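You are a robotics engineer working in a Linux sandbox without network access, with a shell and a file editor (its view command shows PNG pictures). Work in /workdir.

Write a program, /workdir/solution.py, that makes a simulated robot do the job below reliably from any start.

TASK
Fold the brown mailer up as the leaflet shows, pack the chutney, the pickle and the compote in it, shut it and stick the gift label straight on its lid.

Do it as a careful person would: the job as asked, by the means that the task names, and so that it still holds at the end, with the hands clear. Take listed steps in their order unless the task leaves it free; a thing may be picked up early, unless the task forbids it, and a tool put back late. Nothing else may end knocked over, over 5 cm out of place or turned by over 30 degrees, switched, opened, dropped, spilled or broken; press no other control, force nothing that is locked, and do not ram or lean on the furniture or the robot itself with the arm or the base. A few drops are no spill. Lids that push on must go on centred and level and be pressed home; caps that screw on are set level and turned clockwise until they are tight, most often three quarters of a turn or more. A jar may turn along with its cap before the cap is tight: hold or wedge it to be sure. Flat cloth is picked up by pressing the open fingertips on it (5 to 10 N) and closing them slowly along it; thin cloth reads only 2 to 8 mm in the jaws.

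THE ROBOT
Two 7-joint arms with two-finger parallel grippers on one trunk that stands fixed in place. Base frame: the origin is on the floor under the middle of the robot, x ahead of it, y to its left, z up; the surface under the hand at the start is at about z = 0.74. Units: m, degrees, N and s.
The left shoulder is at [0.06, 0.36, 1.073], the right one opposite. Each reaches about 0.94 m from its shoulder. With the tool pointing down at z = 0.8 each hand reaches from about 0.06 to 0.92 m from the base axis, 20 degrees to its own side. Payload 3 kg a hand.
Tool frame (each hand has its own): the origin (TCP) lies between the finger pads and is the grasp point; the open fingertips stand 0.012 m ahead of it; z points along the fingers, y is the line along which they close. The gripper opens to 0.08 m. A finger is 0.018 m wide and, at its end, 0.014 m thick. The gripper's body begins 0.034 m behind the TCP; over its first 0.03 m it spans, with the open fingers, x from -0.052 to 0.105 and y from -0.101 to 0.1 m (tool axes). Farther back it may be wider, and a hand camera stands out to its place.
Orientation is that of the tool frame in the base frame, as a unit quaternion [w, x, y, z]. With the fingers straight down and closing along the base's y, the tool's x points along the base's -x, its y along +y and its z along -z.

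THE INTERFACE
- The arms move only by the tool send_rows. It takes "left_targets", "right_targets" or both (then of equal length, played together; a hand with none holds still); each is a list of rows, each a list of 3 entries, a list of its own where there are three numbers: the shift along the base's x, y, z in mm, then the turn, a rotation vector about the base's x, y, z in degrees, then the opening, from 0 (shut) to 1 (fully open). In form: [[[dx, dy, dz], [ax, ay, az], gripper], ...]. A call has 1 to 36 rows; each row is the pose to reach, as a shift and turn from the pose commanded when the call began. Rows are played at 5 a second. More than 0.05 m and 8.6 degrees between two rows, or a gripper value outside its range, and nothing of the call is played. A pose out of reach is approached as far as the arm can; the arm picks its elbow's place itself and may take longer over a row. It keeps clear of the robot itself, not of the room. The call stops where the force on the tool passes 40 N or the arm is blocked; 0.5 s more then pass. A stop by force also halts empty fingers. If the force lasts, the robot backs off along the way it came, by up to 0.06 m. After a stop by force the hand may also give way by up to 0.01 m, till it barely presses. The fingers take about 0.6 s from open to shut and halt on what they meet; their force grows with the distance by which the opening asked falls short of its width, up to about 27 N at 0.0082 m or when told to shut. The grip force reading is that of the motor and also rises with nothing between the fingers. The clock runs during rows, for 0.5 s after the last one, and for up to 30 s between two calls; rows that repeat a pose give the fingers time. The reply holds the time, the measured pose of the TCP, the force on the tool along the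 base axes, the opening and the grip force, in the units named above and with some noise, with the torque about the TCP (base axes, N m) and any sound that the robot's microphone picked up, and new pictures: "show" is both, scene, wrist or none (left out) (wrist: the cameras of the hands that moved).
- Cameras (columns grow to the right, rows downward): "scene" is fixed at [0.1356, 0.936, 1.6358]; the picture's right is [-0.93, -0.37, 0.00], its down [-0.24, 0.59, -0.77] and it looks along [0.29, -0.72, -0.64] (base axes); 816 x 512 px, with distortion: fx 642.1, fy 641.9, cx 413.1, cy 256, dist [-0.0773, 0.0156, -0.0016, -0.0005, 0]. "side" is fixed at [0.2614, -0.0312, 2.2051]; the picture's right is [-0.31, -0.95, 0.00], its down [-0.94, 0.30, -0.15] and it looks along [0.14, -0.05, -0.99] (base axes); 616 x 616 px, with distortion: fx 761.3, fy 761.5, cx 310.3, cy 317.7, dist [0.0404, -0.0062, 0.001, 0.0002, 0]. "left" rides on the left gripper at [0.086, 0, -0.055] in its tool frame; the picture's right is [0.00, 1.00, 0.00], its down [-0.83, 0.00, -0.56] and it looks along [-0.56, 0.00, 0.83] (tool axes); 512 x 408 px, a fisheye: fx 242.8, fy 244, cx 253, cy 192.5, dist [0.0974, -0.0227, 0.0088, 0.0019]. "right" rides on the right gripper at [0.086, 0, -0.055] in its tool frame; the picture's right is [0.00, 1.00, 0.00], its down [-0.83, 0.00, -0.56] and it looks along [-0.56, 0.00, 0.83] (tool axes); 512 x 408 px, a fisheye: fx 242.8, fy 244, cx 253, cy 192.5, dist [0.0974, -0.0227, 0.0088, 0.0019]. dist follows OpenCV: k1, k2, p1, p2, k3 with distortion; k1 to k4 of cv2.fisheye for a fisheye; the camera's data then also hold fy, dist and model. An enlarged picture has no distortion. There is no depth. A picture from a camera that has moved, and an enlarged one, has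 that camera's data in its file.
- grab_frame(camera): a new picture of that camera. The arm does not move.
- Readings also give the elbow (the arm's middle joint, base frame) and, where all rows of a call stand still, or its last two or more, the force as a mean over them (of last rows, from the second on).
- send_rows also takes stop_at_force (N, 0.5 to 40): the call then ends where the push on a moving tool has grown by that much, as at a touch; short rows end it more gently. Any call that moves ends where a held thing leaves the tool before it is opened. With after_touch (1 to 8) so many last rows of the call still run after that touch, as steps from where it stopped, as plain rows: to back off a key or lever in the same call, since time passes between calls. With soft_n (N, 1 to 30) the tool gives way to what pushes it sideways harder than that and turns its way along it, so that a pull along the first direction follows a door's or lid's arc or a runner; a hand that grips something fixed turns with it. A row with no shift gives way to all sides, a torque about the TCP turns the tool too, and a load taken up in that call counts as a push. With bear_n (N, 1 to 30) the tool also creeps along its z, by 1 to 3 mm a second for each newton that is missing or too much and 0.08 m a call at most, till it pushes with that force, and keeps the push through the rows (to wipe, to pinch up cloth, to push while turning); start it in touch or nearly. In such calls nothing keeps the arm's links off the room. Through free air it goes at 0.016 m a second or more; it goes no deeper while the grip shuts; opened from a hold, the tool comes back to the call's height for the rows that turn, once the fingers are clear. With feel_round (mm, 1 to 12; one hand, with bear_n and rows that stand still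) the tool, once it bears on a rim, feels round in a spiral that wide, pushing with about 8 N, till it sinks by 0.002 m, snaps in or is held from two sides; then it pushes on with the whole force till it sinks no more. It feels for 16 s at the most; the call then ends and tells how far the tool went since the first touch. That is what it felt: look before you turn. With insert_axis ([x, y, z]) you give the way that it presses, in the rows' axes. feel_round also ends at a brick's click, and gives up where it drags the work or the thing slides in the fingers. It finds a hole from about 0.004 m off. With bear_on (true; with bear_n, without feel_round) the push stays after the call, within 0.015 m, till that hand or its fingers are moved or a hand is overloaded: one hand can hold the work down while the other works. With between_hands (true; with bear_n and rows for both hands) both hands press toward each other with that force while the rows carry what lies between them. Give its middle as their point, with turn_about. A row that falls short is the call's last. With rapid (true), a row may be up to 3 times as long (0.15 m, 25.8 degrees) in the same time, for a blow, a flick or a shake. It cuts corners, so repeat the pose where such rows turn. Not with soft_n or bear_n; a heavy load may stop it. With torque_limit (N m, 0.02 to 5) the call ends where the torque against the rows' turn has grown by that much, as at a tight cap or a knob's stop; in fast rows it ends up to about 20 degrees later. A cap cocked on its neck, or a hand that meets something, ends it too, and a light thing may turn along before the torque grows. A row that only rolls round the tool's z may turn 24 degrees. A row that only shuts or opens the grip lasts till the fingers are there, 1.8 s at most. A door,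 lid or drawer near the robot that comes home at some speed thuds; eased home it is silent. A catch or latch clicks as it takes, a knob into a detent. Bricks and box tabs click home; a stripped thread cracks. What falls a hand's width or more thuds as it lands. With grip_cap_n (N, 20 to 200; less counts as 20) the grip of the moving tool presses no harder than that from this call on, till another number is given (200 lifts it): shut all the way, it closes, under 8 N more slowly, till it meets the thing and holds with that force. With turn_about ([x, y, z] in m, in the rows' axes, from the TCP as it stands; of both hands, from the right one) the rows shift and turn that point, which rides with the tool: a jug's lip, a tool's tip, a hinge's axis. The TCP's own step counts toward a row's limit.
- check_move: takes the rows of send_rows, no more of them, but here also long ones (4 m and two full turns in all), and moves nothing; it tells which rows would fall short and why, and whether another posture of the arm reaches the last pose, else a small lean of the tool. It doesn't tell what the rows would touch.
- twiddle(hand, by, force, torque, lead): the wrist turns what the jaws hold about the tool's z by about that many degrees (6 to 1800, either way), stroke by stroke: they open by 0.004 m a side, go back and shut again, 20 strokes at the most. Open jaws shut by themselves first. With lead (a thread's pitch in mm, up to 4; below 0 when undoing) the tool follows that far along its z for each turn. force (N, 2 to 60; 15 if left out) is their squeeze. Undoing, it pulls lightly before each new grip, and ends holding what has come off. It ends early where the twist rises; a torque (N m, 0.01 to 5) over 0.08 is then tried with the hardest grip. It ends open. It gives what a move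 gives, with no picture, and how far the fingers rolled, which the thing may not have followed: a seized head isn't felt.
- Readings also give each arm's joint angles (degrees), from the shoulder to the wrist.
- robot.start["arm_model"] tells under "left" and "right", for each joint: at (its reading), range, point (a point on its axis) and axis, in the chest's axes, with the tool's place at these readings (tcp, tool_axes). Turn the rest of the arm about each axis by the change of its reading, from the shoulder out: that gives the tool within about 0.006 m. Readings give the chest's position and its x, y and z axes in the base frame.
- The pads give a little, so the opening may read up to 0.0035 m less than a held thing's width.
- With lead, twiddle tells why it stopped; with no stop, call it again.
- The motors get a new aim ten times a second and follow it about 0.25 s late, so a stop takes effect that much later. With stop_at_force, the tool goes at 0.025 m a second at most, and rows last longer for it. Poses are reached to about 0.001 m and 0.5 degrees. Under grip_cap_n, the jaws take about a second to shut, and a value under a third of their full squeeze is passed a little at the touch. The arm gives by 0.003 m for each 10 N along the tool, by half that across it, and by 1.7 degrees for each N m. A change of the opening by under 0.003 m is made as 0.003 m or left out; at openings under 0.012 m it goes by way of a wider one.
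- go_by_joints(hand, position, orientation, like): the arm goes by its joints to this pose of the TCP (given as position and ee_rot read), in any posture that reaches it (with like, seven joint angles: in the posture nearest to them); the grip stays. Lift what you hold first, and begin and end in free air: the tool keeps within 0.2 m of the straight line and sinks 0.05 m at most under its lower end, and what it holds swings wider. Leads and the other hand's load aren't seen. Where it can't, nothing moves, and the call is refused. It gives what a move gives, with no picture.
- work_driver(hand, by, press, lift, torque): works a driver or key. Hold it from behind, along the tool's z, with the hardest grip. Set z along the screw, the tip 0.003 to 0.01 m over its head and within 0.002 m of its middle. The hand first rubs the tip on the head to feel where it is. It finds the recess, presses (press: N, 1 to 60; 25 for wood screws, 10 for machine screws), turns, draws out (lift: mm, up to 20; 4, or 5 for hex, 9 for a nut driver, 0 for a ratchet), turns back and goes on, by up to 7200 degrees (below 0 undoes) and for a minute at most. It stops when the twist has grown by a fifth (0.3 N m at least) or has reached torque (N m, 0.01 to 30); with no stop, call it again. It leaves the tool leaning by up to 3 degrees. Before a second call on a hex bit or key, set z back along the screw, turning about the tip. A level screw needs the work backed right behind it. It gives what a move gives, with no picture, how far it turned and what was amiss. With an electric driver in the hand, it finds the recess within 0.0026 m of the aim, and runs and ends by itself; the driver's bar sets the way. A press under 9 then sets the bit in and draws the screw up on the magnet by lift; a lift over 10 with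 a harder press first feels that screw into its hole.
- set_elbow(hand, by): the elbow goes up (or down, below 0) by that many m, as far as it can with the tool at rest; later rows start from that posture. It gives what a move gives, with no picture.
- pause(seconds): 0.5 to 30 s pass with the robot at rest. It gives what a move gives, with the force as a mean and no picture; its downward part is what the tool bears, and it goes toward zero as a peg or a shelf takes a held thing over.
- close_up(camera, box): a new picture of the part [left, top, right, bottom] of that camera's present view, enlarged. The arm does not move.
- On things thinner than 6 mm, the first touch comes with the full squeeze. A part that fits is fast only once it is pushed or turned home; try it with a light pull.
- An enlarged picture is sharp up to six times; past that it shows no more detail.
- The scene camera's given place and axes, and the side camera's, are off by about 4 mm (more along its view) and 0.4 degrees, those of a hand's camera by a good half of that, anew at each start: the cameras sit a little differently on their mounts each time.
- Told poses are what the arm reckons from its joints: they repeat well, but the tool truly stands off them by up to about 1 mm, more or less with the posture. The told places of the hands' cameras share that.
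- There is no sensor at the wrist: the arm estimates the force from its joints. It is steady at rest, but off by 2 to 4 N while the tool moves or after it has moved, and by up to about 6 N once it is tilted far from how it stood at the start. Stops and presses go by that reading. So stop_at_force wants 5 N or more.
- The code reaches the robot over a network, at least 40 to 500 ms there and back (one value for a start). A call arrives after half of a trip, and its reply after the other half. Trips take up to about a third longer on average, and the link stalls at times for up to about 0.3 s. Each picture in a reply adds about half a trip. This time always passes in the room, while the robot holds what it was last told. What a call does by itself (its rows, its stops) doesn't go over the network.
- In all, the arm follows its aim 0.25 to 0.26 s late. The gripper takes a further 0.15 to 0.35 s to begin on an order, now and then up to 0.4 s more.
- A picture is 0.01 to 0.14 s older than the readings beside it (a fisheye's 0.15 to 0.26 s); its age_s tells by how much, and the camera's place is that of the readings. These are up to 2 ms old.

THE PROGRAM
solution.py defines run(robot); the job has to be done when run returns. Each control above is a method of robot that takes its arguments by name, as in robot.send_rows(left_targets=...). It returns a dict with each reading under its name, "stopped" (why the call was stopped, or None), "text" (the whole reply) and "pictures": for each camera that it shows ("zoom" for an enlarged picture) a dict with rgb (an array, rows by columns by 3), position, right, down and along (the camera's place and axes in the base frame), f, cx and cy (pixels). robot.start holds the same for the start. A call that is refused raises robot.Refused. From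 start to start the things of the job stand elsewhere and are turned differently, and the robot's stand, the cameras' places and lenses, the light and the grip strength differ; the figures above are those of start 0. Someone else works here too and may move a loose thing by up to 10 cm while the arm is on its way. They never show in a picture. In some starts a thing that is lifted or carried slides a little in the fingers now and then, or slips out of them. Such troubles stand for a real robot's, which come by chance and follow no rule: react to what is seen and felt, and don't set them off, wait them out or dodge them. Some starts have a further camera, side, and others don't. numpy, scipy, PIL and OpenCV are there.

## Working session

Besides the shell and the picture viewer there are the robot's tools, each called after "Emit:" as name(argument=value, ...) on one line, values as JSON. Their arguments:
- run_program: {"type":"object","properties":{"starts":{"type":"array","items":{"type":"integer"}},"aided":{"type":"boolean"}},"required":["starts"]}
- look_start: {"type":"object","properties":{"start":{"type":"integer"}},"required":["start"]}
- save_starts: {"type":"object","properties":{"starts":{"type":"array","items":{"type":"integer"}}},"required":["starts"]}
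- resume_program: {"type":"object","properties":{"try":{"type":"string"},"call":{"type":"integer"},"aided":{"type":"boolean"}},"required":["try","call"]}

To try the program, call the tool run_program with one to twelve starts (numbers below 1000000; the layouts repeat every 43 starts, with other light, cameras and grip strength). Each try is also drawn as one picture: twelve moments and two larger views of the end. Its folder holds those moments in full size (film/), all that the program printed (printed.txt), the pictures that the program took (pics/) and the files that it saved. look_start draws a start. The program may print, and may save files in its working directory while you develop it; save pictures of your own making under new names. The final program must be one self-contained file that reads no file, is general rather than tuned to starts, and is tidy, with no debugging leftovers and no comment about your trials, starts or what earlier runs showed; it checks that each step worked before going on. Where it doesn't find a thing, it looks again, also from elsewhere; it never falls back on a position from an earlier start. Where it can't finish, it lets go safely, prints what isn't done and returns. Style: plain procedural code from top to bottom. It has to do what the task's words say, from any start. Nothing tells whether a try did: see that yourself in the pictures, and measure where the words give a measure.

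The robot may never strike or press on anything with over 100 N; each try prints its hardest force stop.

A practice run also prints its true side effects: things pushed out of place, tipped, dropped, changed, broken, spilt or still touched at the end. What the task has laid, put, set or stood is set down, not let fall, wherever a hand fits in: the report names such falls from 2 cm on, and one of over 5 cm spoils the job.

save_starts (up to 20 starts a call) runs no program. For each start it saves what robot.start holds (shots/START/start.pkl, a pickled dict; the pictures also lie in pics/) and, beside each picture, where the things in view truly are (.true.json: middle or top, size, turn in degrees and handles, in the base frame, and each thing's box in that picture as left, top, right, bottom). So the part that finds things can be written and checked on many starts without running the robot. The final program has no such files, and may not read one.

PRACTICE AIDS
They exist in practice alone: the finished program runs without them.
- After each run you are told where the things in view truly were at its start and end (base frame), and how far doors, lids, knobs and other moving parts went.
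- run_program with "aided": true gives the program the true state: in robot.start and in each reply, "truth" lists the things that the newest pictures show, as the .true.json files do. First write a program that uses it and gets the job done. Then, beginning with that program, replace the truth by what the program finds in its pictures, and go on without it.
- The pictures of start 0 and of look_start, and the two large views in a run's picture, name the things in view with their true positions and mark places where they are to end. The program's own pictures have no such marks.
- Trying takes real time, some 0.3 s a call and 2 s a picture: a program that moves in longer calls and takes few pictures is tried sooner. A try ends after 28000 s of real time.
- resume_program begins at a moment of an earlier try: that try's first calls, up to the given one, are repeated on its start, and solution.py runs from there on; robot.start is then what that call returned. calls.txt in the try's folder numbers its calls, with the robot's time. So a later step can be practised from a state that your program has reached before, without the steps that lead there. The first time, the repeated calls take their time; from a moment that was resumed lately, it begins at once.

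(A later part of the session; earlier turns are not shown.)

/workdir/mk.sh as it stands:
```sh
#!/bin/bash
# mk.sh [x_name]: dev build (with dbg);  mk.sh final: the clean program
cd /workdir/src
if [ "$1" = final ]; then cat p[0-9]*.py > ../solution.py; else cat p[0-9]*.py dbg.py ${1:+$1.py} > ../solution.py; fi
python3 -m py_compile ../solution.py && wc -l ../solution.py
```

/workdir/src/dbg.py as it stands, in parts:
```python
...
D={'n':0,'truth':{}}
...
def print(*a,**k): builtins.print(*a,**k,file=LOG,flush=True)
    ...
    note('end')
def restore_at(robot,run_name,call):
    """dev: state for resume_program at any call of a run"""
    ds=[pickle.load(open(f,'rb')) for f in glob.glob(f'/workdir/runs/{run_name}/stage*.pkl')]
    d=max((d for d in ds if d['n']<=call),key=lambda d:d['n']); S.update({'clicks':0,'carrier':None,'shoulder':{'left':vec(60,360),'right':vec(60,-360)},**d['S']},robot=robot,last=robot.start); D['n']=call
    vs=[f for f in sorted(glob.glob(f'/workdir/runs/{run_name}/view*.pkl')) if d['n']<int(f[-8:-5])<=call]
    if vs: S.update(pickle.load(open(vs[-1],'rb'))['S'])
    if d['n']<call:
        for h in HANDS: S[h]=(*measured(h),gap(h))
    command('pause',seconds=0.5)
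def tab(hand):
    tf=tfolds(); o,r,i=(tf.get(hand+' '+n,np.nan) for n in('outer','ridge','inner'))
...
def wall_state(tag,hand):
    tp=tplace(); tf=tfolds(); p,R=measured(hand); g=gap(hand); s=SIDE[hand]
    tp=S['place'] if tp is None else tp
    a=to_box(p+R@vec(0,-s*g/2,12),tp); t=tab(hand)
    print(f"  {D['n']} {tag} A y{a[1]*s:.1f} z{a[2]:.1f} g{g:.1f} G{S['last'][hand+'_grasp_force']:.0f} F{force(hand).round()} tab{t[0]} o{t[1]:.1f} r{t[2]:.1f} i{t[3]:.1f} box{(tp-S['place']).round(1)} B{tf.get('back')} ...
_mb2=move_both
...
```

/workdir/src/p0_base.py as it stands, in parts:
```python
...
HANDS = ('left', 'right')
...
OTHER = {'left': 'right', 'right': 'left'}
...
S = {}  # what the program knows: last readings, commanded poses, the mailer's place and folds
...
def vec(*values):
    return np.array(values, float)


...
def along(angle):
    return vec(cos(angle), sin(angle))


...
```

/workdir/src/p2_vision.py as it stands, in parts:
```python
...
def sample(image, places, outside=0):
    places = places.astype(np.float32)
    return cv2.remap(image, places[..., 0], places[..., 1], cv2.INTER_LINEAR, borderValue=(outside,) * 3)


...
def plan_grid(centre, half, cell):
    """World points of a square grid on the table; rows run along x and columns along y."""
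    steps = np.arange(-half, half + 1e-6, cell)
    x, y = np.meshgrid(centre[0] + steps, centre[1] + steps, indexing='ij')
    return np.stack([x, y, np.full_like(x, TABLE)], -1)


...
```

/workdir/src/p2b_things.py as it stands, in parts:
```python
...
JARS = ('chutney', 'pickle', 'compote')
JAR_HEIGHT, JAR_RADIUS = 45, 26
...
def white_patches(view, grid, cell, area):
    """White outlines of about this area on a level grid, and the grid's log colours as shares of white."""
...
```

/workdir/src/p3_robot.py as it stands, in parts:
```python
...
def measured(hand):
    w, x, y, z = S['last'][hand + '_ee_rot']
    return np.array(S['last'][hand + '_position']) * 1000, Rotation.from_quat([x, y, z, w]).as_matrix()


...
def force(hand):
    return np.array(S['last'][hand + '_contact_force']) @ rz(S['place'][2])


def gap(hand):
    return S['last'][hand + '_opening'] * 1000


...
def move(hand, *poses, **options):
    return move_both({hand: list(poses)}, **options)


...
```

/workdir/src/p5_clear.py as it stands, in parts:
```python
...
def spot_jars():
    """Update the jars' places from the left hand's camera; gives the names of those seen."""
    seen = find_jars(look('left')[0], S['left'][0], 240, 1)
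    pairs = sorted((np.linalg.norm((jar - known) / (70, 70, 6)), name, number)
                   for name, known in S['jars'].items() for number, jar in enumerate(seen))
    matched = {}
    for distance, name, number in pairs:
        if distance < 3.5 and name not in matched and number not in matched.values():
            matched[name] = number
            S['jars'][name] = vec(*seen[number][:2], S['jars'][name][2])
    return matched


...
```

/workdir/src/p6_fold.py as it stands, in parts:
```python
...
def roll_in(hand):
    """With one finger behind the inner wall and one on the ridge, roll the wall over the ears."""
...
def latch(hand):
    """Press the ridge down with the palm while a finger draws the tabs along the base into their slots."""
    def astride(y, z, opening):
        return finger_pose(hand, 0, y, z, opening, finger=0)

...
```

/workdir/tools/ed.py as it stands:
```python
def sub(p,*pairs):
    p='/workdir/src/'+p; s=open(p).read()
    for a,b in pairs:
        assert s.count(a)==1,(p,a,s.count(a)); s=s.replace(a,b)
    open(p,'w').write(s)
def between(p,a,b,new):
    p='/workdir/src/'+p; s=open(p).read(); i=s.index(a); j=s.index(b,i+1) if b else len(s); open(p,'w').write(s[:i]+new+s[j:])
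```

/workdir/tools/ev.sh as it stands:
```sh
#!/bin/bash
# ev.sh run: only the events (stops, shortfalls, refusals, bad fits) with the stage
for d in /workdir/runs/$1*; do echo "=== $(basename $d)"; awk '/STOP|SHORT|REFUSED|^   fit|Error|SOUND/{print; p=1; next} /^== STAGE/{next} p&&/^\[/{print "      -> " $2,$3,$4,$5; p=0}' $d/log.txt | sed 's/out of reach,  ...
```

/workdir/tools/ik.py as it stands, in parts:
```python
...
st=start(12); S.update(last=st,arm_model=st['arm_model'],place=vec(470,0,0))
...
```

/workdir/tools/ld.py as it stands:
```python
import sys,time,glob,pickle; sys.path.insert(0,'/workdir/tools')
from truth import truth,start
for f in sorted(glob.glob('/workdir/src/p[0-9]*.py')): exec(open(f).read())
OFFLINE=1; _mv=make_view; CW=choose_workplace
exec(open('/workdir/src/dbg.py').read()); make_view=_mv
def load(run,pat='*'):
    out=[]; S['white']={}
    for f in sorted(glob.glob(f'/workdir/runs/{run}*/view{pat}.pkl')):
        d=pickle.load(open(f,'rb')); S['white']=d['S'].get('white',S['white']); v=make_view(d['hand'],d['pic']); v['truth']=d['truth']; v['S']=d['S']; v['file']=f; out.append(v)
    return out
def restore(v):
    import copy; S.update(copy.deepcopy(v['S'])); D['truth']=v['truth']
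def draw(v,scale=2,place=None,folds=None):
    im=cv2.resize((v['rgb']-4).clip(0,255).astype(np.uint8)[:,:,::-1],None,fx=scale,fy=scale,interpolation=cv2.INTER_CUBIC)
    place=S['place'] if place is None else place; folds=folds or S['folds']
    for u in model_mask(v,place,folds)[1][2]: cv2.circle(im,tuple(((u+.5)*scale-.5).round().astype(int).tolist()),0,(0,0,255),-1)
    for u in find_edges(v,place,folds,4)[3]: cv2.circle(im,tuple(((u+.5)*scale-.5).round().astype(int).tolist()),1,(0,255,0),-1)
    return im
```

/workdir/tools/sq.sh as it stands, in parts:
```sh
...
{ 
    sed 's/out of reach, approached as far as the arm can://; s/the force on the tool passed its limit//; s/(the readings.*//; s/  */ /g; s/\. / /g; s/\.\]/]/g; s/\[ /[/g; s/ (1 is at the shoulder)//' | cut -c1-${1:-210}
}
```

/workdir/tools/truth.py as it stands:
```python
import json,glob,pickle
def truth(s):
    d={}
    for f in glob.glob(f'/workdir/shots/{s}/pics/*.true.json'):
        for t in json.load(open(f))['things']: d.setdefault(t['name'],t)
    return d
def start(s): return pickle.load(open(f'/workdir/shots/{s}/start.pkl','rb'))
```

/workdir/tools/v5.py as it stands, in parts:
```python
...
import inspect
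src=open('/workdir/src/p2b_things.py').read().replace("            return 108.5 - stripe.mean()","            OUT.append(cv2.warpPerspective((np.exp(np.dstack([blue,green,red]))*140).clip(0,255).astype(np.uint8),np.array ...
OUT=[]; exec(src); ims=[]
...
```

View /workdir/view/a.png

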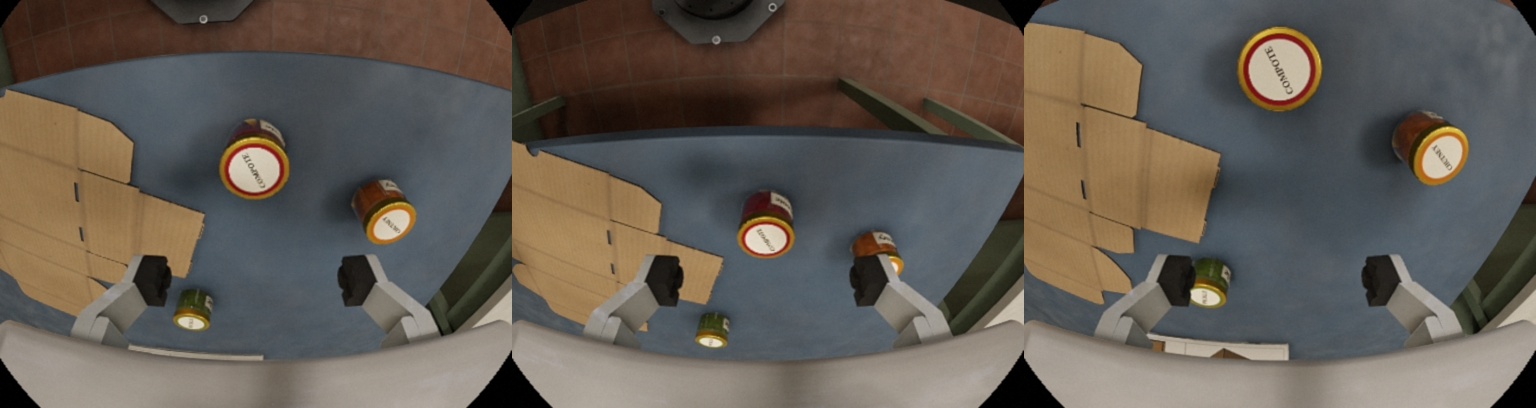

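```bash
cd /workdir; cat > /tmp/t.py <<'EOF'
exec(open('tools/ld.py').read())
import builtins,collections
def fj(view, centre=(600, 100), half=600, cell=2, height=JAR_HEIGHT):
    grid = plan_grid(centre, half, cell) + (0, 0, height)
    outlines, red, green, blue = white_patches(view, grid, cell, 1050)
    directions = along(np.arange(0, 360, 10)).T / cell
    jars = []
    for outline in outlines:
        middle, axes, _ = cv2.fitEllipse(outline)
        place = grid[0, 0, :2] + vec(*middle[::-1]) * cell
        if min(axes) < 0.85 * max(axes) or any(np.linalg.norm(jar[:2] - place) < JAR_RADIUS for jar in jars):
            continue
        if (sample(red - blue, (middle + directions * 22)[None]) > 0.4).mean() > 0.7:
            c=lambda r: np.array([np.median(sample(colour, (middle + directions * r)[None])) for colour in (red, green, blue)])
            hue=lambda r,g,b: np.degrees(np.arctan2(3 ** 0.5 * (g - b), 2 * r - g - b))
            w=c(12)
            jars.append(vec(*place,hue(*np.exp(c(20))),hue(*np.exp(c(19)-w)),hue(*np.exp(c(18)-w)),hue(*np.exp(c(20)-w)),(w-c(22))[2],np.linalg.norm(vec(*place,785)-view['at'])))
    return jars
R=collections.defaultdict(list)
for run in sorted(glob.glob('runs/090_*')+glob.glob('runs/076_*')):
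    s=int(run.split('start')[1]); T=truth(s); vs=load(run[5:],'0[0-3]*')
    per=collections.defaultdict(list)
    for v in vs:
        if int(v['file'][-8:-5])>33: continue
        S['mount']=v['S']['mount']
        for j in fj(v):
            n=[k for k in JARS if k in T and np.linalg.norm(np.array(T[k]['centre'][:2])*1000-j[:2])<20]
            R[n[0] if n else 'false'].append(j[2:]); per[n[0] if n else 'false'].append(j[2:])
    builtins.print(run[5:],*[f"{k[:4]}{len(per[k])} {np.median(per[k],0)[:4].round()}" for k in per])
for k,v in R.items(): builtins.print(k,len(v)); builtins.print(np.percentile(v,(0,5,50,95,100),axis=0).round(2)*[1,1,1,1,10,1])
EOF
python3 /tmp/t.py
```

```text
076_start2 pick9 [62. 59. 62. 56.] comp9 [19. 13.  8. 17.] chut5 [35. 33. 32. 33.] fals21 [38. 34. 33. 35.]
076_start20 comp6 [21. 16. 11. 20.] pick8 [60. 60. 64. 57.] chut4 [37. 33. 32. 36.] fals1 [  39. -131. -130. -133.]
076_start31 chut10 [36. 34. 36. 35.] comp6 [18. 12.  8. 17.] pick3 [64. 63. 64. 60.]
076_start33 comp8 [20. 13.  7. 19.] chut14 [34. 32. 31. 33.] pick5 [62. 64. 68. 61.] fals1 [ 38.  -8. -24.  -4.]
076_start41 chut9 [34. 32. 34. 33.] comp8 [18. 13.  8. 17.] pick6 [61. 60. 63. 58.] fals2 [ 39. -45. -34. -36.]
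076_start6 chut10 [35. 33. 34. 33.] comp11 [16. 15.  9. 19.] pick7 [66. 63. 65. 62.]
090_start0 pick12 [61. 59. 62. 57.] chut7 [37. 35. 34. 36.] comp6 [19. 14.  7. 18.]
090_start22 comp6 [19. 13.  7. 18.] pick5 [65. 60. 64. 60.] chut3 [41. 37. 35. 38.] fals1 [  40. -153.  158. -138.]
090_start25 pick5 [60. 59. 61. 56.] chut9 [35. 33. 33. 33.] comp6 [19. 12.  5. 17.] fals2 [  37. -129. -125. -129.]
090_start33 comp8 [20. 15.  8. 19.] chut16 [34. 32. 30. 33.] pick5 [62. 64. 67. 61.] fals2 [  36. -137. -143. -132.]
090_start35 comp9 [18. 14. 10. 19.] pick8 [63. 60. 63. 58.] chut5 [39. 35. 34. 37.]
090_start37 comp10 [16. 13. 11. 17.] pick9 [64. 62. 65. 60.] chut9 [36. 34. 34. 34.] fals1 [  36. -136. -149. -134.]
090_start41 chut9 [34. 33. 34. 33.] comp8 [18. 13.  8. 17.] pick6 [62. 60. 63. 59.] fals1 [  39. -133. -146. -142.]
090_start5 pick8 [63. 56. 58. 55.] chut14 [36. 33. 35. 33.] comp5 [14. 11.  7. 15.] fals4 [  37. -126. -126. -126.]
pickle 96
[[ 55.   53.6  54.9  51.9   7.9 150.8]
 [ 57.7  55.5  57.2  54.1   9.1 205.6]
 [ 62.2  60.   63.   58.1  13.1 387.1]
 [ 67.7  66.5  68.5  65.   17.5 592. ]
 [ 70.7  67.8  71.4  67.3  19.2 634.1]]
compote 106
[[  2.   -1.7  -3.9   1.2   7.4 172.6]
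 [  5.    1.4  -1.    4.3  10.4 173.3]
 [ 17.8  13.4   8.5  17.6  14.2 393. ]
 [ 23.   18.7  14.2  22.   18.9 584.4]
 [ 27.   20.1  17.5  26.1  20.8 716.4]]
chutney 124
[[ 24.8  21.6  22.5  24.7   7.8 196.9]
 [ 28.   25.9  27.1  27.1   8.3 231.7]
 [ 34.9  33.   32.8  33.3  12.7 403.5]
 [ 40.8  37.8  40.   38.5  19.4 636. ]
 [ 43.3  40.9  46.9  41.1  21.2 738.5]]
false 36
[[   5.8 -166.5 -163.2 -152.6   -1.2  163.4]
 [  20.4 -153.9 -157.9 -143.9   -0.4  199. ]
 [  37.8   14.8   11.4   19.4    4.8  386.6]
 [  62.2   66.4   99.6   63.5   16.8  492.2]
 [  70.1  162.7  169.4   71.6   19.4  526.4]]
```

```bash
cd /workdir; grep -n "STAGE 4" -A45 runs/090_start5/log.txt | grep -v "^.*File\|raise \|\^^" | sed 's/out of reach, approached as far as the arm can://; s/the force on the tool passed its limit//; s/(the readings.*//; s/  */ /g; s/\. / /g; s/\.\]/]/g; s/\[ /[/g; s/^[0-9]*[-:]//' | cut -c1-190 | head -40
```

```text
== STAGE 4 fold_left after call 236
[240 468s] bend_flap left | [-0.3 0.6 -0.4] lbe=93/89 li=24/73 rbe=93/95 ri=24 rw=0/-3 | F [0 1 -0] [-3 0 21] sw [-6, 42]
[243 472s] observe ['left'] left inner 217 0.98 | [0.6 -0.6 0.1] li=75/73 rbe=93/96 ri=24 rw=0/-3 | F [-0 0 2] [-3 1 20] sw [6, 42]
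[248 484s] raise_side_wall left | [0.6 -0.5 0.1] lbe=93/89 lo=0/37 li=75/54 rbe=93/96 ri=24 rw=0/-3 | F [-1 -0 0] [-2 2 21] sw [-5, 42]
[251 487s] observe ['left'] left outer 139 0.96 | [-0.1 -0.5 -0.3] lo=37 li=55 rbe=93/96 ri=24 rw=0/-3 | F [-0 -2 -0] [-2 2 21] sw [14, 42]
[255 498s] roll_in left True | [-0.8 0.5 -0.3] lbe=93/90 lo=37/90 lr=0/14 li=55/139 rbe=93/96 ri=24 rw=0/-3 | F [-1 1 7] [-1 1 21] sw [15, 42]
 STOP 262 stopped in row 4 (left hand): at 40 N 
 mv 263 l[1.3 116.7 27.9] g33.8 F[1 1 5] lr=65 li=111 rfe=88 rw=-3
 STOP 265 stopped in row 4 (left hand): at 46 N 
 mv 266 l[2.4 117.2 28.1] g33.8 F[2 -1 3] lr=68 li=108 rfe=87 rw=-3
[268 522s] latch left False | [-1.8 -3.1 0.2] lbe=93/90 lo=37/52 lr=0/36 li=55/77 rbe=93 rfe=91/87 ri=24 rw=0/-3 | F [-0 -2 0] [0 4 26] sw [26, 42]
[271 526s] observe ['left'] left outer 227 0.94 | [-0.3 0.5 -0.6] F=92/88 lo=51 lr=36 li=78 rbe=93 rfe=91/87 ri=24 rw=0/-3 | F [-0 1 -0] [-0 3 27] sw [34, 42]
 STOP 276 stopped in row 6 (left hand): at 47 N 
 mv 277 l[1.5 93.2 52.7] g34.3 F[-0 4 3] lo=85 lr=32 li=103 lw=6 rbe=95
[277 542s] roll_in left False | [-1.6 4.3 -0.4] lbe=93/89 lfe=92/89 lo=51/85 lr=36/32 li=78/103 lw=0/6 rbe=93/95 ri=24 | F [-0 4 3] [-0 -2 23] sw [14, 43]
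 STOP 278 stopped in row 2 (left hand): the held thing left the tool; the commanded pose is now the measured o
 mv 279 l[1.2 92.6 129.6] g27.5 F[-1 1 -0] lr=39 li=77 rbe=84 rfe=84
[282 550s] observe ['left'] left outer 220 0.92 | [-0.3 -0.7 -0.6] F=92/87 lo=50 lr=35/39 li=77 rbe=93/83 rfe=91/83 ri=24 | F [-1 -0 1] [3 2 24] sw [22, 43]
 STOP 286 stopped in row 6 (left hand): at 43 N 
 mv 287 l[1.6 92.8 53.2] g33.2 F[1 1 2] lo=85 lr=32 li=102 lw=6
[287 564s] roll_in left False | [-1.1 5.4 -0.1] lbe=93/89 lfe=92/89 lo=50/85 lr=35/32 li=77/102 lw=0/6 rbe=93 ri=24 | F [1 1 2] [5 -1 25] sw [17, 43]
 STOP 288 stopped in row 2 (left hand): the held thing left the tool; the commanded pose is now the measured o
 mv 289 l[1 93.1 124.5] g28.2 F[-0 1 1] lr=37 li=77 rbe=82 rfe=84 rw=-4
[292 572s] observe ['left'] left outer 209 0.86 | [-0.5 -0.1 -0.5] F=92/87 lo=51 lr=35/37 li=77 rbe=93/81 rfe=91/82 ri=24 rw=0/-4 | F [-2 -0 1] [2 2 23] sw [24, 44]
 STOP 296 stopped in row 6 (left hand): at 58 N 
 mv 297 l[2.5 92.5 53 ] g33.8 F[0 1 3] lo=85 lr=31 li=103 lw=6 rfe=87 rw=-4
[297 585s] roll_in left False | [-2.5 4.9 -0.1] lbe=93/89 lfe=92/89 lo=51/85 lr=35/31 li=77/103 lw=0/6 rbe=93/89 rfe=91/87 ri=24 rw=0/-4 | F [0 1 3] [5 -0 27] sw [18, 44]
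 STOP 298 stopped in row 2 (left hand): the held thing left the tool; the commanded pose is now the measured o
 mv 299 l[2 92.7 127 ] g28.7 F[0 -1 -1] lr=37 li=77 rbe=80 rfe=82 rw=-3
[302 592s] observe ['left'] left outer 219 0.90 | [-0.1 -1.2 -0.7] F=92/88 lo=50 lr=35/37 li=77 rbe=93/80 rfe=91/82 ri=24 rw=0/-3 | F [-1 -0 1] [4 4 24] sw [26, 44]
 STOP 306 stopped in row 6 (left hand): at 52 N 
 mv 307 l[1.8 92.2 53.2] g33.5 F[-1 4 4] lo=85 lr=31 li=104 lw=6 rw=-3
[307 606s] roll_in left False | [-1.2 5.6 -0.1] lbe=93/89 lfe=92/89 lo=50/85 lr=35/31 li=77/104 lw=0/6 rbe=93/89 rfe=91/89 ri=24 rw=0/-3 | F [-1 4 4] [4 -1 24] sw [21, 44]
 STOP 308 stopped in row 2 (left hand): the held thing left the tool; the commanded pose is now the measured o
 mv 309 l[1.7 92.1 129.4] g28.1 F[-1 -1 -0] lr=37 li=77 rbe=79 rfe=83 rw=-3
[312 613s] observe ['left'] left outer 205 0.85 | [-0.3 -1.2 -0.8] F=92/89 lo=50 lr=35/37 li=77 rbe=93/79 rfe=91/82 ri=24 rw=0/-3 | F [0 -1 -0] [5 2 24] sw [27, 45]
 STOP 316 stopped in row 6 (left hand): at 53 N 
 mv 317 l[1.5 92.7 52.8] g39.8 F[0 -1 1] lo=84 lr=36 li=96 rbe=85 rfe=87 rw=-3
[317 626s] roll_in left False | [-0.9 3.5 -0.5] lbe=93/89 lfe=92/89 lo=50/84 lr=35 li=77/96 rbe=93/85 rfe=91/87 ri=24 rw=0/-3 | F [0 -1 1] [5 0 23] sw [21, 45]
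 fit 186 0.79 [455.1 66 4.5]
```

```bash
cd /workdir; cat > tools/st.sh <<'EOF'
#!/bin/bash
# st.sh run stage n [width]: n log lines from a stage on
grep -v '^  File\|^     \|^    [a-z_]*(.*)$\|^Traceback\|^$\|raise Run\|r=f(' /workdir/runs/$1/log.txt | grep "STAGE $2" -A$3 | sed 's/out of reach, approached as far as the arm can://; s/the force on the tool passed its limit//; s/(the readings.*//; s/; the commanded.*//; s/stopped in //; s/  */ /g; s/\. / /g; s/\.\]/]/g; s/\[ /[/g; s/ [lr]w=[-0-9/]*//g; s/ [lr][bf]e=9[0-9]\(\/[89][0-9]\)\?//g' | cut -c1-${4:-170}
EOF
chmod +x tools/st.sh; tools/st.sh 090_start41 5 34; echo; tools/ev.sh 090_start33 120;  tools/ev.sh 090_start22 120; tools/ev.sh 090_start37 120; grep -h "SOUND" runs/090_start{41,33,22,37,35}/log.txt | cut -c1-80
```

```text
== STAGE 5 fold_right after call 397
[404 678s] hold_left_ridge | [6.5 44.6 0 ] lr=90/87 ri=23 | F [-3 1 14] [-0 1 2] sw [28, -1]
 fit 107 0.41 [474.3 61 1.6]
[408 681s] observe ['right'] 244 0.93 | [0.2 -1.8 -0.5] lr=90/87 ri=24 | F [-3 1 14] [-0 1 2] sw [28, -1]
[412 691s] bend_flap right | [-0.4 -13.1 0 ] lr=90/87 li=90/93 ri=24/67 | F [-4 2 17] [-0 2 3] sw [28, 3]
[415 694s] observe ['right'] right inner 223 0.94 | [1.3 -1.1 -0.7] lr=90/87 li=90/93 ri=71/67 | F [-4 2 16] [-0 2 2] sw [28, 0]
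[420 705s] raise_side_wall right | [1 -0.7 -0.7] lr=90/87 li=90/93 ro=0/37 ri=71/54 | F [-3 1 16] [1 1 1] sw [28, 0]
[423 708s] observe ['right'] right outer 147 0.89 | [0.5 0.2 -0.2] lr=90/87 li=90/93 ro=36 ri=55 | F [-3 2 16] [-0 1 3] sw [28, 0]
[427 718s] roll_in right True | [-0.1 -2 -0.1] lr=90/87 li=90/93 ro=36/90 rr=0/14 ri=55/139 | F [-3 3 15] [0 -1 9] sw [28, -9]
[438 738s] latch right False | [-0.7 16.7 -1.3] lr=90/87 li=90/93 ro=36 rr=0/42 ri=55/74 | F [0 -1 11] [0 -0 -1] sw [28, -7]
 fit 71 0.36 [477.2 28.2 2.4]
 fit 129 0.76 [476.7 27.3 3 ]
[443 742s] observe ['right'] right outer 147 0.83 | [0.6 -4.6 0 ] lr=90/87 li=90/93 ro=54/51 rr=34/42 ri=76/74 | F [-0 -1 11] [0 1 1] sw [28, 1]
[447 753s] roll_in right True | [0.2 -1.6 -0.2] lr=90/87 li=90/93 ro=54/88 rr=34/55 ri=76/101 | F [0 -1 11] [-1 0 2] sw [28, -20]
[461 777s] latch right False | [-1.4 11.4 0 ] li=90/93 ro=54/52 rr=34/47 ri=76/69 | F [0 -1 11] [-0 1 1] sw [28, -16]
 fit 133 0.8 [478.2 5.2 3.4]
[464 780s] observe ['right'] right outer 134 0.82 | [-0.6 9.2 0.2] lr=90/87 li=90/93 ro=44/52 rr=35/47 ri=77/69 | F [-1 -1 11] [-1 1 1] sw [28, 4]
[468 790s] roll_in right True | [0.4 -2.5 0.2] lr=90/86 li=90/93 ro=44/88 rr=35/56 ri=77/100 | F [-0 -1 12] [-1 2 2] sw [28, 27]
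[482 814s] latch right False | [-0.6 8.2 -0.4] lr=90/86 li=90/93 ro=44/52 rr=35/46 ri=77/70 | F [0 -2 11] [1 -0 1] sw [28, 37]
 fit 129 0.75 [478.3 -0.3 3.9]
 fit 140 0.79 [478.4 -3.5 4 ]
[487 819s] observe ['right'] right outer 147 0.84 | [-0.5 -0.2 0.2] lr=90/86 li=90/93 ro=51 rr=35/46 ri=77/70 | F [-0 -3 12] [2 1 2] sw [28, 37]
 STOP 492 row 5 (right hand): at 48 N 
 mv 493 r[1.8 -83.1 66.3] g44.4 F[0 2 7] lr=86 rfe=102 ro=75 rr=33 ri=85
[493 833s] roll_in right False | [-0.5 -27.2 0.8] lr=90/86 li=90/93/102 ro=51/75 rr=35/33 ri=77/85 | F [0 -2 16] [0 2 7] sw [28, 22]
 fit 40 0.25 [479.7 -4.1 3.9]
 fit 45 0.42 [480 -4.1 3.6]
 fit 93 0.55 [473.8 23.4 5.9]
 fit 129 0.79 [477.5 22 3.8]
 fit 70 0.38 [480.3 -4 3.2]
 fit 73 0.46 [480.4 -3.7 3.1]
 fit 180 0.73 [479 25.6 2.6]
 fit 197 0.79 [479.1 21.8 2.6]
[504 845s] observe ['right'] right outer 197 0.79 | [-1.5 -0.7 0.7] L=0/-8 lr=90/86 li=90/93 ro=51 rr=35 ri=77 | F [-1 -3 16] [1 1 0] sw [28, 28]
[508 855s] roll_in right True | [-0.5 -4 1.1] lr=90/86 li=90/93 ro=51/89 rr=35/56 ri=77/103 | F [-1 -2 17] [0 1 2] sw [28, 30]

=== 090_start33
 fit 352 0.77 [445.2 166.5 -0.1]
 fit 350 0.76 [445.1 166.6 -0.1]
 fit 353 0.77 [445.3 166.7 -0.1]
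 fit 352 0.77 [445.3 166.7 -0.1]
 fit 401 0.8 [445.3 167. -0.1]
 fit 399 0.8 [445.3 167. -0.1]
 -> 331s] observe ('left', 'right')
 fit 310 0.78 [444. 167.3 0.4]
 fit 313 0.78 [443.9 167.4 0.4]
 fit 310 0.79 [443.8 167.4 0.4]
 fit 311 0.79 [443.9 167.4 0.4]
 -> 357s] observe ('left', 'right')
 STOP 267 row 6 (left hand): the held thing left the tool; the commanded pose is now the measured o
 -> 431s] roll_in left False
 STOP 283 row 4 (left hand): at 44 N 
 STOP 286 row 3 (left hand): at 45 N 
 -> 466s] latch left False
 STOP 300 row 1 (left hand): at 40 N 
 STOP 302 row 6 (left hand): at 42 N 
 STOP 305 row 3 (left hand): at 47 N 
 -> 498s] latch left False
 fit 191 0.78 [449.7 167.8 -0.3]
 fit 189 0.79 [449.8 167.6 -0.3]
 fit 60 0.36 [442. 164.3 -8.1]
 fit 90 0.55 [446.1 162.7 -3.9]
 -> 506s] observe ['left'] left
 STOP 320 row 6 (left hand): the held thing left the tool; the commanded pose is now the measured o
 -> 517s] roll_in left False
 STOP 331 row 8 (left hand): at 40 N 
 -> 553s] latch left True
 fit 134 0.79 [447.9 173.2 0.5]
 fit 126 0.77 [447.9 172.9 0.6]
 fit 108 0.71 [448.5 172.8 0.2]
 fit 117 0.73 [448.2 172.2 0.2]
 -> 602s] observe ['right'] right
 -> 633s] latch right True
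 STOP 528 row 4 (right hand): at 40 N 
 -> 875s] label_drift nan |
=== 090_start22
 fit 352 0.77 [452.1 114. 0. ]
 fit 351 0.76 [452.1 114. 0. ]
 fit 354 0.76 [452.1 114. 0. ]
 fit 355 0.76 [452.1 114. 0. ]
 fit 406 0.8 [452.2 114.4 0.1]
 fit 409 0.8 [452.1 114.5 0.1]
 -> 318s] observe ('left', 'right')
 fit 322 0.8 [450.9 115.1 0.8]
 fit 322 0.79 [450.9 115.1 0.8]
 fit 318 0.79 [450.8 115.1 0.7]
 fit 319 0.79 [450.9 115.1 0.7]
 -> 342s] observe ('left', 'right')
 STOP 275 row 1 (left hand): at 40 N 
 -> 433s] latch left True
 fit 118 0.8 [454.9 119.6 1.5]
 fit 123 0.76 [454.1 121.1 2.3]
 -> 477s] observe ['right'] right
 -> 507s] latch right True
 STOP 443 row 1 (left hand): the held thing left the tool; the commanded pose is now the measured o
 -> 709s] lower_lid | [12.
=== 090_start37
 fit 349 0.76 [470. 90.7 1.5]
 fit 349 0.76 [470. 90.7 1.5]
 fit 351 0.76 [470. 90.7 1.5]
 fit 353 0.77 [470. 90.7 1.5]
 -> 309s] observe ('left', 'right')
 -> 424s] latch left True
 -> 497s] latch right True
 STOP 457 row 2 (right hand): at 40 N 
 -> 720s] label_drift nan |
 REFUSED 460 go_by_joints it found no way there; nothing moved
 -> 726s] observe ['left'] 235
  SOUND 387 heard: click, click
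  SOUND 338 heard: click, click
  SOUND 390 heard: click, click
  SOUND 277 heard: click, click
  SOUND 323 heard: click, click
  SOUND 273 heard: click, click
  SOUND 318 heard: click, click
```

```bash
cd /workdir; cat > /tmp/e.py <<'EOF'
exec(open('tools/ed.py').read())
between('p2b_things.py',"        if (sample(red - blue, (middle + directions * 22)","    return jars",'''        top, ring, rim = (np.array([sample(colour, (middle + directions * radius)[None])[0]
                                    for colour in (red, green, blue)]) for radius in (12, 18, 22))
        if (rim[0] - rim[2] > 0.4).mean() > 0.7 and np.median(top[2]) - np.median(rim[2]) > 0.6:
            r, g, b = np.exp(np.median(ring, 1) - np.median(top, 1))
            jars.append(vec(*place, np.degrees(np.arctan2(3 ** 0.5 * (g - b), 2 * r - g - b))))
''')
sub('p5_clear.py',("(70, 70, 6)","(70, 70, 8)"))
sub('dbg.py',("""        for h in HANDS: S[h]=(*measured(h),gap(h))
""","""        for h in HANDS:
            if h!=keep: S[h]=(*measured(h),gap(h))
"""),("def restore_at(robot,run_name,call):","def restore_at(robot,run_name,call,keep=None):"),
("""g{g:.1f} G{S['last'][hand+'_grasp_force']:.0f} F{force(hand).round()} tab{t[0]} o{t[1]:.1f} r{t[2]:.1f} i{t[3]:.1f} box{(tp-S['place']).round(1)} B{tf.get('back')} F{tf.get('front')} ears {tf.get(hand+' back ear')} {tf.get(hand+' front ear')} H{force(OTHER[hand]).round()}")""",
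"""g{g:.1f}/{S[hand][2]:.0f} F{force(hand)[1]*s:.0f},{force(hand)[2]:.0f} tab{t[0]} o{t[1]:.1f} r{t[2]:.0f} box{(tp-S['place'])[1]*s:.1f} B{tf.get('back',0):.0f} F{tf.get('front',0):.0f} H{force(OTHER[hand])[2]:.0f}")"""))
EOF
python3 /tmp/e.py; grep -h "hold_left_ridge" runs/090_*/log.txt | cut -c1-110
cat > src/x_latch.py <<'EOF'
def run(robot):
    restore_at(robot,'090_start5',251,'right'); S['folds'].update({'left outer':37,'left inner':55})
    roll_in('left'); D['wall']='left'; wall_state('','left')
    latch('left')
EOF
./mk.sh x_latch
```

```text
[291 450s] hold_left_ridge  | [ 1.1 -1.6 -0.1] B=90/86 F=90/86 ri=24/23 | F [-3. -0. 15.] [1. 0. 0.] sw [24, -
[353 570s] hold_left_ridge  | [ 0.2 -2.4  0. ] B=90/86 F=90/86 lr=90/87 li=90/93 ri=24/22 rw=0/-7 | F [-3. -2.
[287 442s] hold_left_ridge  | [0.5 0.4 0.1] F=90/87 ri=23 rw=0/-6 | F [-2.  0. 13.] [ 1. -1. -3.] sw [26, -1]
[404 678s] hold_left_ridge  | [ 6.5 44.6  0. ] lr=90/87 lw=0/6 rfe=91/81 ri=23 | F [-3.  1. 14.] [-0.  1.  2.]
1633 ../solution.py
```

Emit:
resume_program(try="090_start5", call=251, aided=true)

```text
start 5: the program ran to its end; ended at 522 s after 17 calls; force stops 1, the hardest at 43 N; side effects: jam box right front ear is still touched; jam box right back ear is still touched; picture: runs/091_start5/film.png
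truly, at the start (base frame, m): brown mailer middle [0.416, -0.031, 0.741], turned -98.0 degrees; chutney middle [0.6, 0.178, 0.762], turned -58.0 degrees; brown mailer inside top [0.419, -0.032, 0.743], turned -98.0 degrees; pickle middle [0.714, 0.156, 0.762], turned 87.0 degrees; compote middle [0.379, 0.396, 0.762], turned -85.0 degrees; gift label middle [0.602, -0.409, 0.815], turned -122.0 degrees; brown mailer left inner wall middle [0.444, 0.185, 0.741], turned to 0.0 degrees (shut 90.0, open 0.0); brown mailer right back ear middle [0.497, -0.178, 0.741], turned to 0.0 degrees (shut 90.0, open 0.0); brown mailer left wall top middle [0.439, 0.148, 0.741], turned to 0.0 degrees (shut 90.0, open 0.0); brown mailer right outer wall middle [0.397, -0.173, 0.741], turned to 0.0 degrees (shut 90.0, open 0.0); brown mailer back wall middle [0.516, -0.044, 0.741], turned to -0.0 degrees (shut 90.0, open 0.0); brown mailer right lid wing middle [0.599, -0.179, 0.741], turned to 0.0 degrees (shut 90.0, open 0.0); brown mailer right wall top middle [0.392, -0.21, 0.741], turned to 0.0 degrees (shut 90.0, open 0.0); brown mailer left outer wall middle [0.434, 0.111, 0.741], turned to 0.0 degrees (shut 90.0, open 0.0); brown mailer lid middle [0.614, -0.057, 0.741], turned to -0.0 degrees (shut 90.0, open 0.0); brown mailer right inner wall middle [0.387, -0.247, 0.741], turned to 0.0 degrees (shut 90.0, open 0.0)
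truly, at the end (base frame, m): brown mailer middle [0.456, 0.069, 0.742], turned -87.0 degrees; chutney middle [0.535, 0.46, 0.762], turned -58.0 degrees; brown mailer inside top [0.46, 0.069, 0.743], turned -87.0 degrees; pickle middle [0.624, 0.491, 0.762], turned 103.0 degrees; compote middle [0.608, 0.401, 0.762], turned -84.0 degrees; gift label middle [0.602, -0.409, 0.815], turned -122.0 degrees; brown mailer left inner wall middle [0.45, 0.188, 0.811], turned to 76.9 degrees (shut 90.0, open 0.0); brown mailer right back ear middle [0.496, -0.034, 0.774], turned to 90.5 degrees (shut 90.0, open 0.0); brown mailer right front ear middle [0.423, -0.039, 0.776], turned to 87.3 degrees (shut 90.0, open 0.0); brown mailer left lid wing middle [0.515, 0.195, 0.877], turned to -1.5 degrees (shut 90.0, open 0.0); brown mailer left wall top middle [0.449, 0.221, 0.799], turned to 36.8 degrees (shut 90.0, open 0.0); brown mailer right outer wall middle [0.462, -0.074, 0.742], turned to 0.3 degrees (shut 90.0, open 0.0); brown mailer right lid wing middle [0.526, -0.051, 0.877], turned to -2.8 degrees (shut 90.0, open 0.0); brown mailer left front ear middle [0.414, 0.172, 0.776], turned to 89.9 degrees (shut 90.0, open 0.0); brown mailer left outer wall middle [0.45, 0.199, 0.769], turned to 51.3 degrees (shut 90.0, open 0.0); brown mailer left back ear middle [0.487, 0.176, 0.774], turned to 89.4 degrees (shut 90.0, open 0.0)
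truly, parts that move: brown mailer left inner wall turns from 90 (shut) to 0 (open) degrees: 0 at the start, 0 to 139.8 on the way, 76.9 at the end; brown mailer right back ear turns from 90 (shut) to 0 (open) degrees: 0 at the start, 0 to 172 on the way, 90.5 at the end; brown mailer left wall top turns from 90 (shut) to 0 (open) degrees: 0 at the start, -0.3 to 69.5 on the way, 36.8 at the end; brown mailer right outer wall turns from 90 (shut) to 0 (open) degrees: 0 at the start, 0 to 0.7 on the way, 0.3 at the end; brown mailer back wall turns from 90 (shut) to 0 (open) degrees: -0 at the start, -0 to 91.3 on the way, 91.3 at the end; brown mailer right lid wing turns from 90 (shut) to 0 (open) degrees: 0 at the start, -4.7 to 0.3 on the way, -2.8 at the end; brown mailer right wall top turns from 90 (shut) to 0 (open) degrees: 0 at the start, -0.2 to 0.5 on the way, 0.5 at the end; brown mailer left outer wall turns from 90 (shut) to 0 (open) degrees: 0 at the start, 0 to 90.4 on the way, 51.3 at the end
```

```bash
cd /workdir; cat > tools/last.sh <<'EOF'
#!/bin/bash
d=$(ls -d /workdir/runs/* | tail -1); basename $d
sed 's/out of reach, approached as far as the arm can://; s/the force on the tool passed its limit//; s/(the readings.*//; s/; the commanded.*//; s/stopped in //; s/  */ /g; s/\. / /g; s/\.\]/]/g; s/\[ /[/g' $d/log.txt | grep -v "^ mv" | cut -c1-${1:-150}; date
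EOF
chmod +x tools/last.sh; tools/last.sh
```

```text
091_start5
[256 499s] roll_in left True | [0 0.5 -0.1] lbe=93/90 lo=37/90 lr=0/13 li=55/140 rbe=93/96 ri=24 rw=0/-3 | F [0 0 6] [-1 1 21] sw [15, 42]
 256 A y82.7 z35.1 g26.7/28 F0,6 tab[74.7 15.5] o90.4 r13 box-0.5 B0 F0 H21
 257 A y92.0 z34.0 g17.2/14 F-3,2 tab[87.4 8.8] o90.4 r35 box-0.5 B0 F0 H21
 258 A y71.3 z34.2 g59.7/60 F-1,1 tab[64.9 23 ] o87.9 r23 box-0.5 B0 F0 H21
 259 A y92.3 z28.4 g50.2/50 F0,22 tab[89.8 4.9] o90.0 r68 box-0.5 B0 F0 H20
 260 A y97.4 z28.2 g40.3/40 F1,21 tab[97.3 3.8] o89.9 r70 box-0.5 B0 F0 H20
 261 A y99.1 z28.2 g35.9/34 F-0,20 tab[99.5 3.7] o89.9 r69 box-0.5 B0 F0 H20
 262 A y99.5 z28.3 g32.5/30 F-2,20 tab[100.8 3.6] o89.9 r69 box-0.5 B0 F0 H20
 263 A y99.4 z28.3 g32.0/30 F1,38 tab[100.7 3.6] o89.9 r69 box-0.5 B0 F0 H20
 264 A y99.6 z28.2 g32.3/34 F-4,23 tab[100.8 3.6] o89.9 r69 box-0.5 B0 F0 H20
 STOP 265 row 4 (left hand): at 43 N 
 266 A y96.3 z28.6 g33.2/34 F1,3 tab[96.3 4.3] o90.2 r65 box2.6 B0 F0 H26
 267 A y89.9 z30.8 g44.4/44 F-1,-1 tab[85.9 7.3] o89.3 r57 box2.6 B0 F0 H26
 268 A y90.9 z110.0 g44.0/44 F-1,0 tab[84.9 80.1] o51.3 r37 box2.5 B0 F0 H24
[268 522s] latch left False | [-1 -2.5 -0.2] lbe=93/89 lo=37/51 lr=0/37 li=55/77 rbe=93/90 rfe=91/87 ri=24 rw=0/-3 | F [1 -1 0] [0 3 24] sw [26, 42]
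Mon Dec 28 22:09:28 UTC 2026
```

```bash
cd /workdir; cat > /tmp/e.py <<'EOF'
exec(open('tools/ed.py').read())
between('p6_fold.py',"    move(hand, astride(122, 33, 60)","    move(hand, astride(tip_of","""    move(hand, astride(124, 33, 60), astride(124, 28, 60), astride(120, 24, 54), astride(116, 21, 46), speed=25)
    opening = 40
    for y, strength in ((116, 2.3), (115, 4.5), (114, 7)):
        while S['clicks'] < 2 and opening > 12 and gap(hand) < S[hand][2] + strength:
            opening -= 4
            move(hand, astride(y, 21.5, opening), dwell=2)
        move(hand, astride(y, 16.5, opening), speed=12, dwell=1)
        if S['clicks'] < 2:  # the pull itself jams the wall against the ears
            opening = gap(hand) + 2
            move(hand, astride(y, 16.5, opening), astride(y, 15.5, opening), speed=12, dwell=2)
        if S['clicks'] > 1:
            break
""")
EOF
python3 /tmp/e.py; ./mk.sh x_latch
```

```text
1636 ../solution.py
```

Emit:
resume_program(try="090_start5", call=251, aided=true)

```text
start 5: the program ran to its end; ended at 533 s after 21 calls; force stops 1, the hardest at 41 N; side effects: jam box right front ear is still touched; jam box right back ear is still touched; picture: runs/092_start5/film.png
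truly, at the start (base frame, m): brown mailer middle [0.416, -0.031, 0.741], turned -98.0 degrees; chutney middle [0.6, 0.178, 0.762], turned -58.0 degrees; brown mailer inside top [0.419, -0.032, 0.743], turned -98.0 degrees; pickle middle [0.714, 0.156, 0.762], turned 87.0 degrees; compote middle [0.379, 0.396, 0.762], turned -85.0 degrees; gift label middle [0.602, -0.409, 0.815], turned -122.0 degrees; brown mailer left inner wall middle [0.444, 0.185, 0.741], turned to 0.0 degrees (shut 90.0, open 0.0); brown mailer right back ear middle [0.497, -0.178, 0.741], turned to 0.0 degrees (shut 90.0, open 0.0); brown mailer left wall top middle [0.439, 0.148, 0.741], turned to 0.0 degrees (shut 90.0, open 0.0); brown mailer right outer wall middle [0.397, -0.173, 0.741], turned to 0.0 degrees (shut 90.0, open 0.0); brown mailer back wall middle [0.516, -0.044, 0.741], turned to -0.0 degrees (shut 90.0, open 0.0); brown mailer right lid wing middle [0.599, -0.179, 0.741], turned to 0.0 degrees (shut 90.0, open 0.0); brown mailer right wall top middle [0.392, -0.21, 0.741], turned to 0.0 degrees (shut 90.0, open 0.0); brown mailer left outer wall middle [0.434, 0.111, 0.741], turned to 0.0 degrees (shut 90.0, open 0.0); brown mailer lid middle [0.614, -0.057, 0.741], turned to -0.0 degrees (shut 90.0, open 0.0); brown mailer right inner wall middle [0.387, -0.247, 0.741], turned to 0.0 degrees (shut 90.0, open 0.0)
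truly, at the end (base frame, m): brown mailer middle [0.455, 0.069, 0.742], turned -87.0 degrees; chutney middle [0.535, 0.46, 0.762], turned -58.0 degrees; brown mailer inside top [0.459, 0.069, 0.743], turned -87.0 degrees; pickle middle [0.624, 0.491, 0.762], turned 103.0 degrees; compote middle [0.608, 0.401, 0.762], turned -84.0 degrees; gift label middle [0.602, -0.409, 0.815], turned -122.0 degrees; brown mailer left wall top middle [0.45, 0.174, 0.811], turned to 89.2 degrees (shut 90.0, open 0.0); brown mailer right back ear middle [0.496, -0.034, 0.774], turned to 89.6 degrees (shut 90.0, open 0.0); brown mailer right front ear middle [0.423, -0.039, 0.776], turned to 87.6 degrees (shut 90.0, open 0.0); brown mailer left lid wing middle [0.513, 0.195, 0.877], turned to -1.4 degrees (shut 90.0, open 0.0); brown mailer right outer wall middle [0.463, -0.074, 0.742], turned to 0.2 degrees (shut 90.0, open 0.0); brown mailer left outer wall middle [0.449, 0.177, 0.776], turned to 89.6 degrees (shut 90.0, open 0.0); brown mailer left inner wall middle [0.45, 0.17, 0.777], turned to 90.2 degrees (shut 90.0, open 0.0); brown mailer right lid wing middle [0.527, -0.051, 0.877], turned to -2.0 degrees (shut 90.0, open 0.0); brown mailer left front ear middle [0.412, 0.172, 0.776], turned to 89.6 degrees (shut 90.0, open 0.0); brown mailer left back ear middle [0.485, 0.176, 0.774], turned to 89.6 degrees (shut 90.0, open 0.0)
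truly, parts that move: brown mailer left inner wall turns from 90 (shut) to 0 (open) degrees: 0 at the start, 0 to 140.1 on the way, 90.2 at the end; brown mailer right back ear turns from 90 (shut) to 0 (open) degrees: 0 at the start, 0 to 95.8 on the way, 89.6 at the end; brown mailer left wall top turns from 90 (shut) to 0 (open) degrees: 0 at the start, -0.3 to 90.2 on the way, 89.2 at the end; brown mailer right outer wall turns from 90 (shut) to 0 (open) degrees: 0 at the start, 0 to 0.4 on the way, 0.2 at the end; brown mailer back wall turns from 90 (shut) to 0 (open) degrees: -0 at the start, -0 to 91.3 on the way, 91.3 at the end; brown mailer right lid wing turns from 90 (shut) to 0 (open) degrees: 0 at the start, -3.4 to 0 on the way, -2 at the end; brown mailer right wall top turns from 90 (shut) to 0 (open) degrees: 0 at the start, 0 to 0.5 on the way, 0.5 at the end; brown mailer left outer wall turns from 90 (shut) to 0 (open) degrees: 0 at the start, 0 to 90.4 on the way, 89.6 at the end
```

```bash
cd /workdir; tools/last.sh
```

```text
092_start5
[256 499s] roll_in left True | [0 0.5 -0.1] lbe=93/90 lo=37/90 lr=0/12 li=55/140 rbe=93/96 ri=24 rw=0/-3 | F [0 -3 2] [-1 1 21] sw [16, 42]
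 256 A y80.9 z33.1 g28.6/28 F-3,2 tab[74.1 16 ] o90.4 r12 box-0.5 B0 F0 H21
 257 A y92.2 z33.5 g17.0/14 F-3,1 tab[87.8 8.7] o90.4 r35 box-0.5 B0 F0 H21
 258 A y71.4 z34.3 g60.4/60 F-0,1 tab[64.8 23 ] o87.9 r24 box-0.5 B0 F0 H20
 259 A y94.7 z28.0 g46.1/46 F9,22 tab[94.2 3.8] o90.4 r71 box-0.5 B0 F0 H20
 260 A y96.7 z28.0 g37.7/36 F3,21 tab[96.3 3.8] o90.4 r69 box-0.5 B0 F0 H20
 261 A y97.4 z27.9 g34.0/32 F-0,22 tab[97.2 3.7] o90.4 r69 box-0.5 B0 F0 H20
 262 A y98.3 z28.0 g30.8/28 F-2,19 tab[98.5 3.7] o90.4 r69 box-0.5 B0 F0 H20
 263 A y98.3 z28.0 g30.3/28 F-1,35 tab[98.9 3.6] o90.4 r69 box-0.5 B0 F0 H20
 STOP 264 row 4 (left hand): at 41 N 
 265 A y95.5 z28.7 g32.6/32 F-1,4 tab[94.2 4.8] o89.7 r63 box1.5 B0 F0 H26
 266 A y96.1 z27.9 g30.4/28 F-3,19 tab[94.8 3.8] o90.0 r71 box1.5 B0 F0 H25
 267 A y97.1 z27.9 g27.2/24 F-5,19 tab[96.6 3.8] o90.3 r69 box1.5 B0 F0 H25
 268 A y98.5 z27.9 g23.1/20 F-7,21 tab[99 3.7] o90.3 r69 box1.5 B0 F0 H25
 SOUND 269 heard: click, click
 269 A y99.8 z26.9 g17.9/16 F-9,17 tab[102.1 2.3] o89.7 r81 box2.3 B0 F0 H25
 270 A y100.1 z25.7 g17.7/16 F-5,30 tab[102.2 1.2] o89.6 r90 box2.3 B0 F0 H24
 271 A y88.0 z29.6 g43.5/44 F-1,-0 tab[101 1.4] o89.6 r89 box2.5 B0 F0 H25
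 272 A y87.9 z109.6 g43.5/44 F-0,-0 tab[101 1.4] o89.6 r89 box2.5 B0 F0 H25
[272 533s] latch left True | [-0 -2.5 -0.6] lbe=93/90 lo=37/90 lr=0/89 li=55/90 rbe=93/90 rfe=91/88 ri=24 | F [-1 -0 -0] [1 2 25] sw [26, 42]
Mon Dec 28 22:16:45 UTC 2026
```

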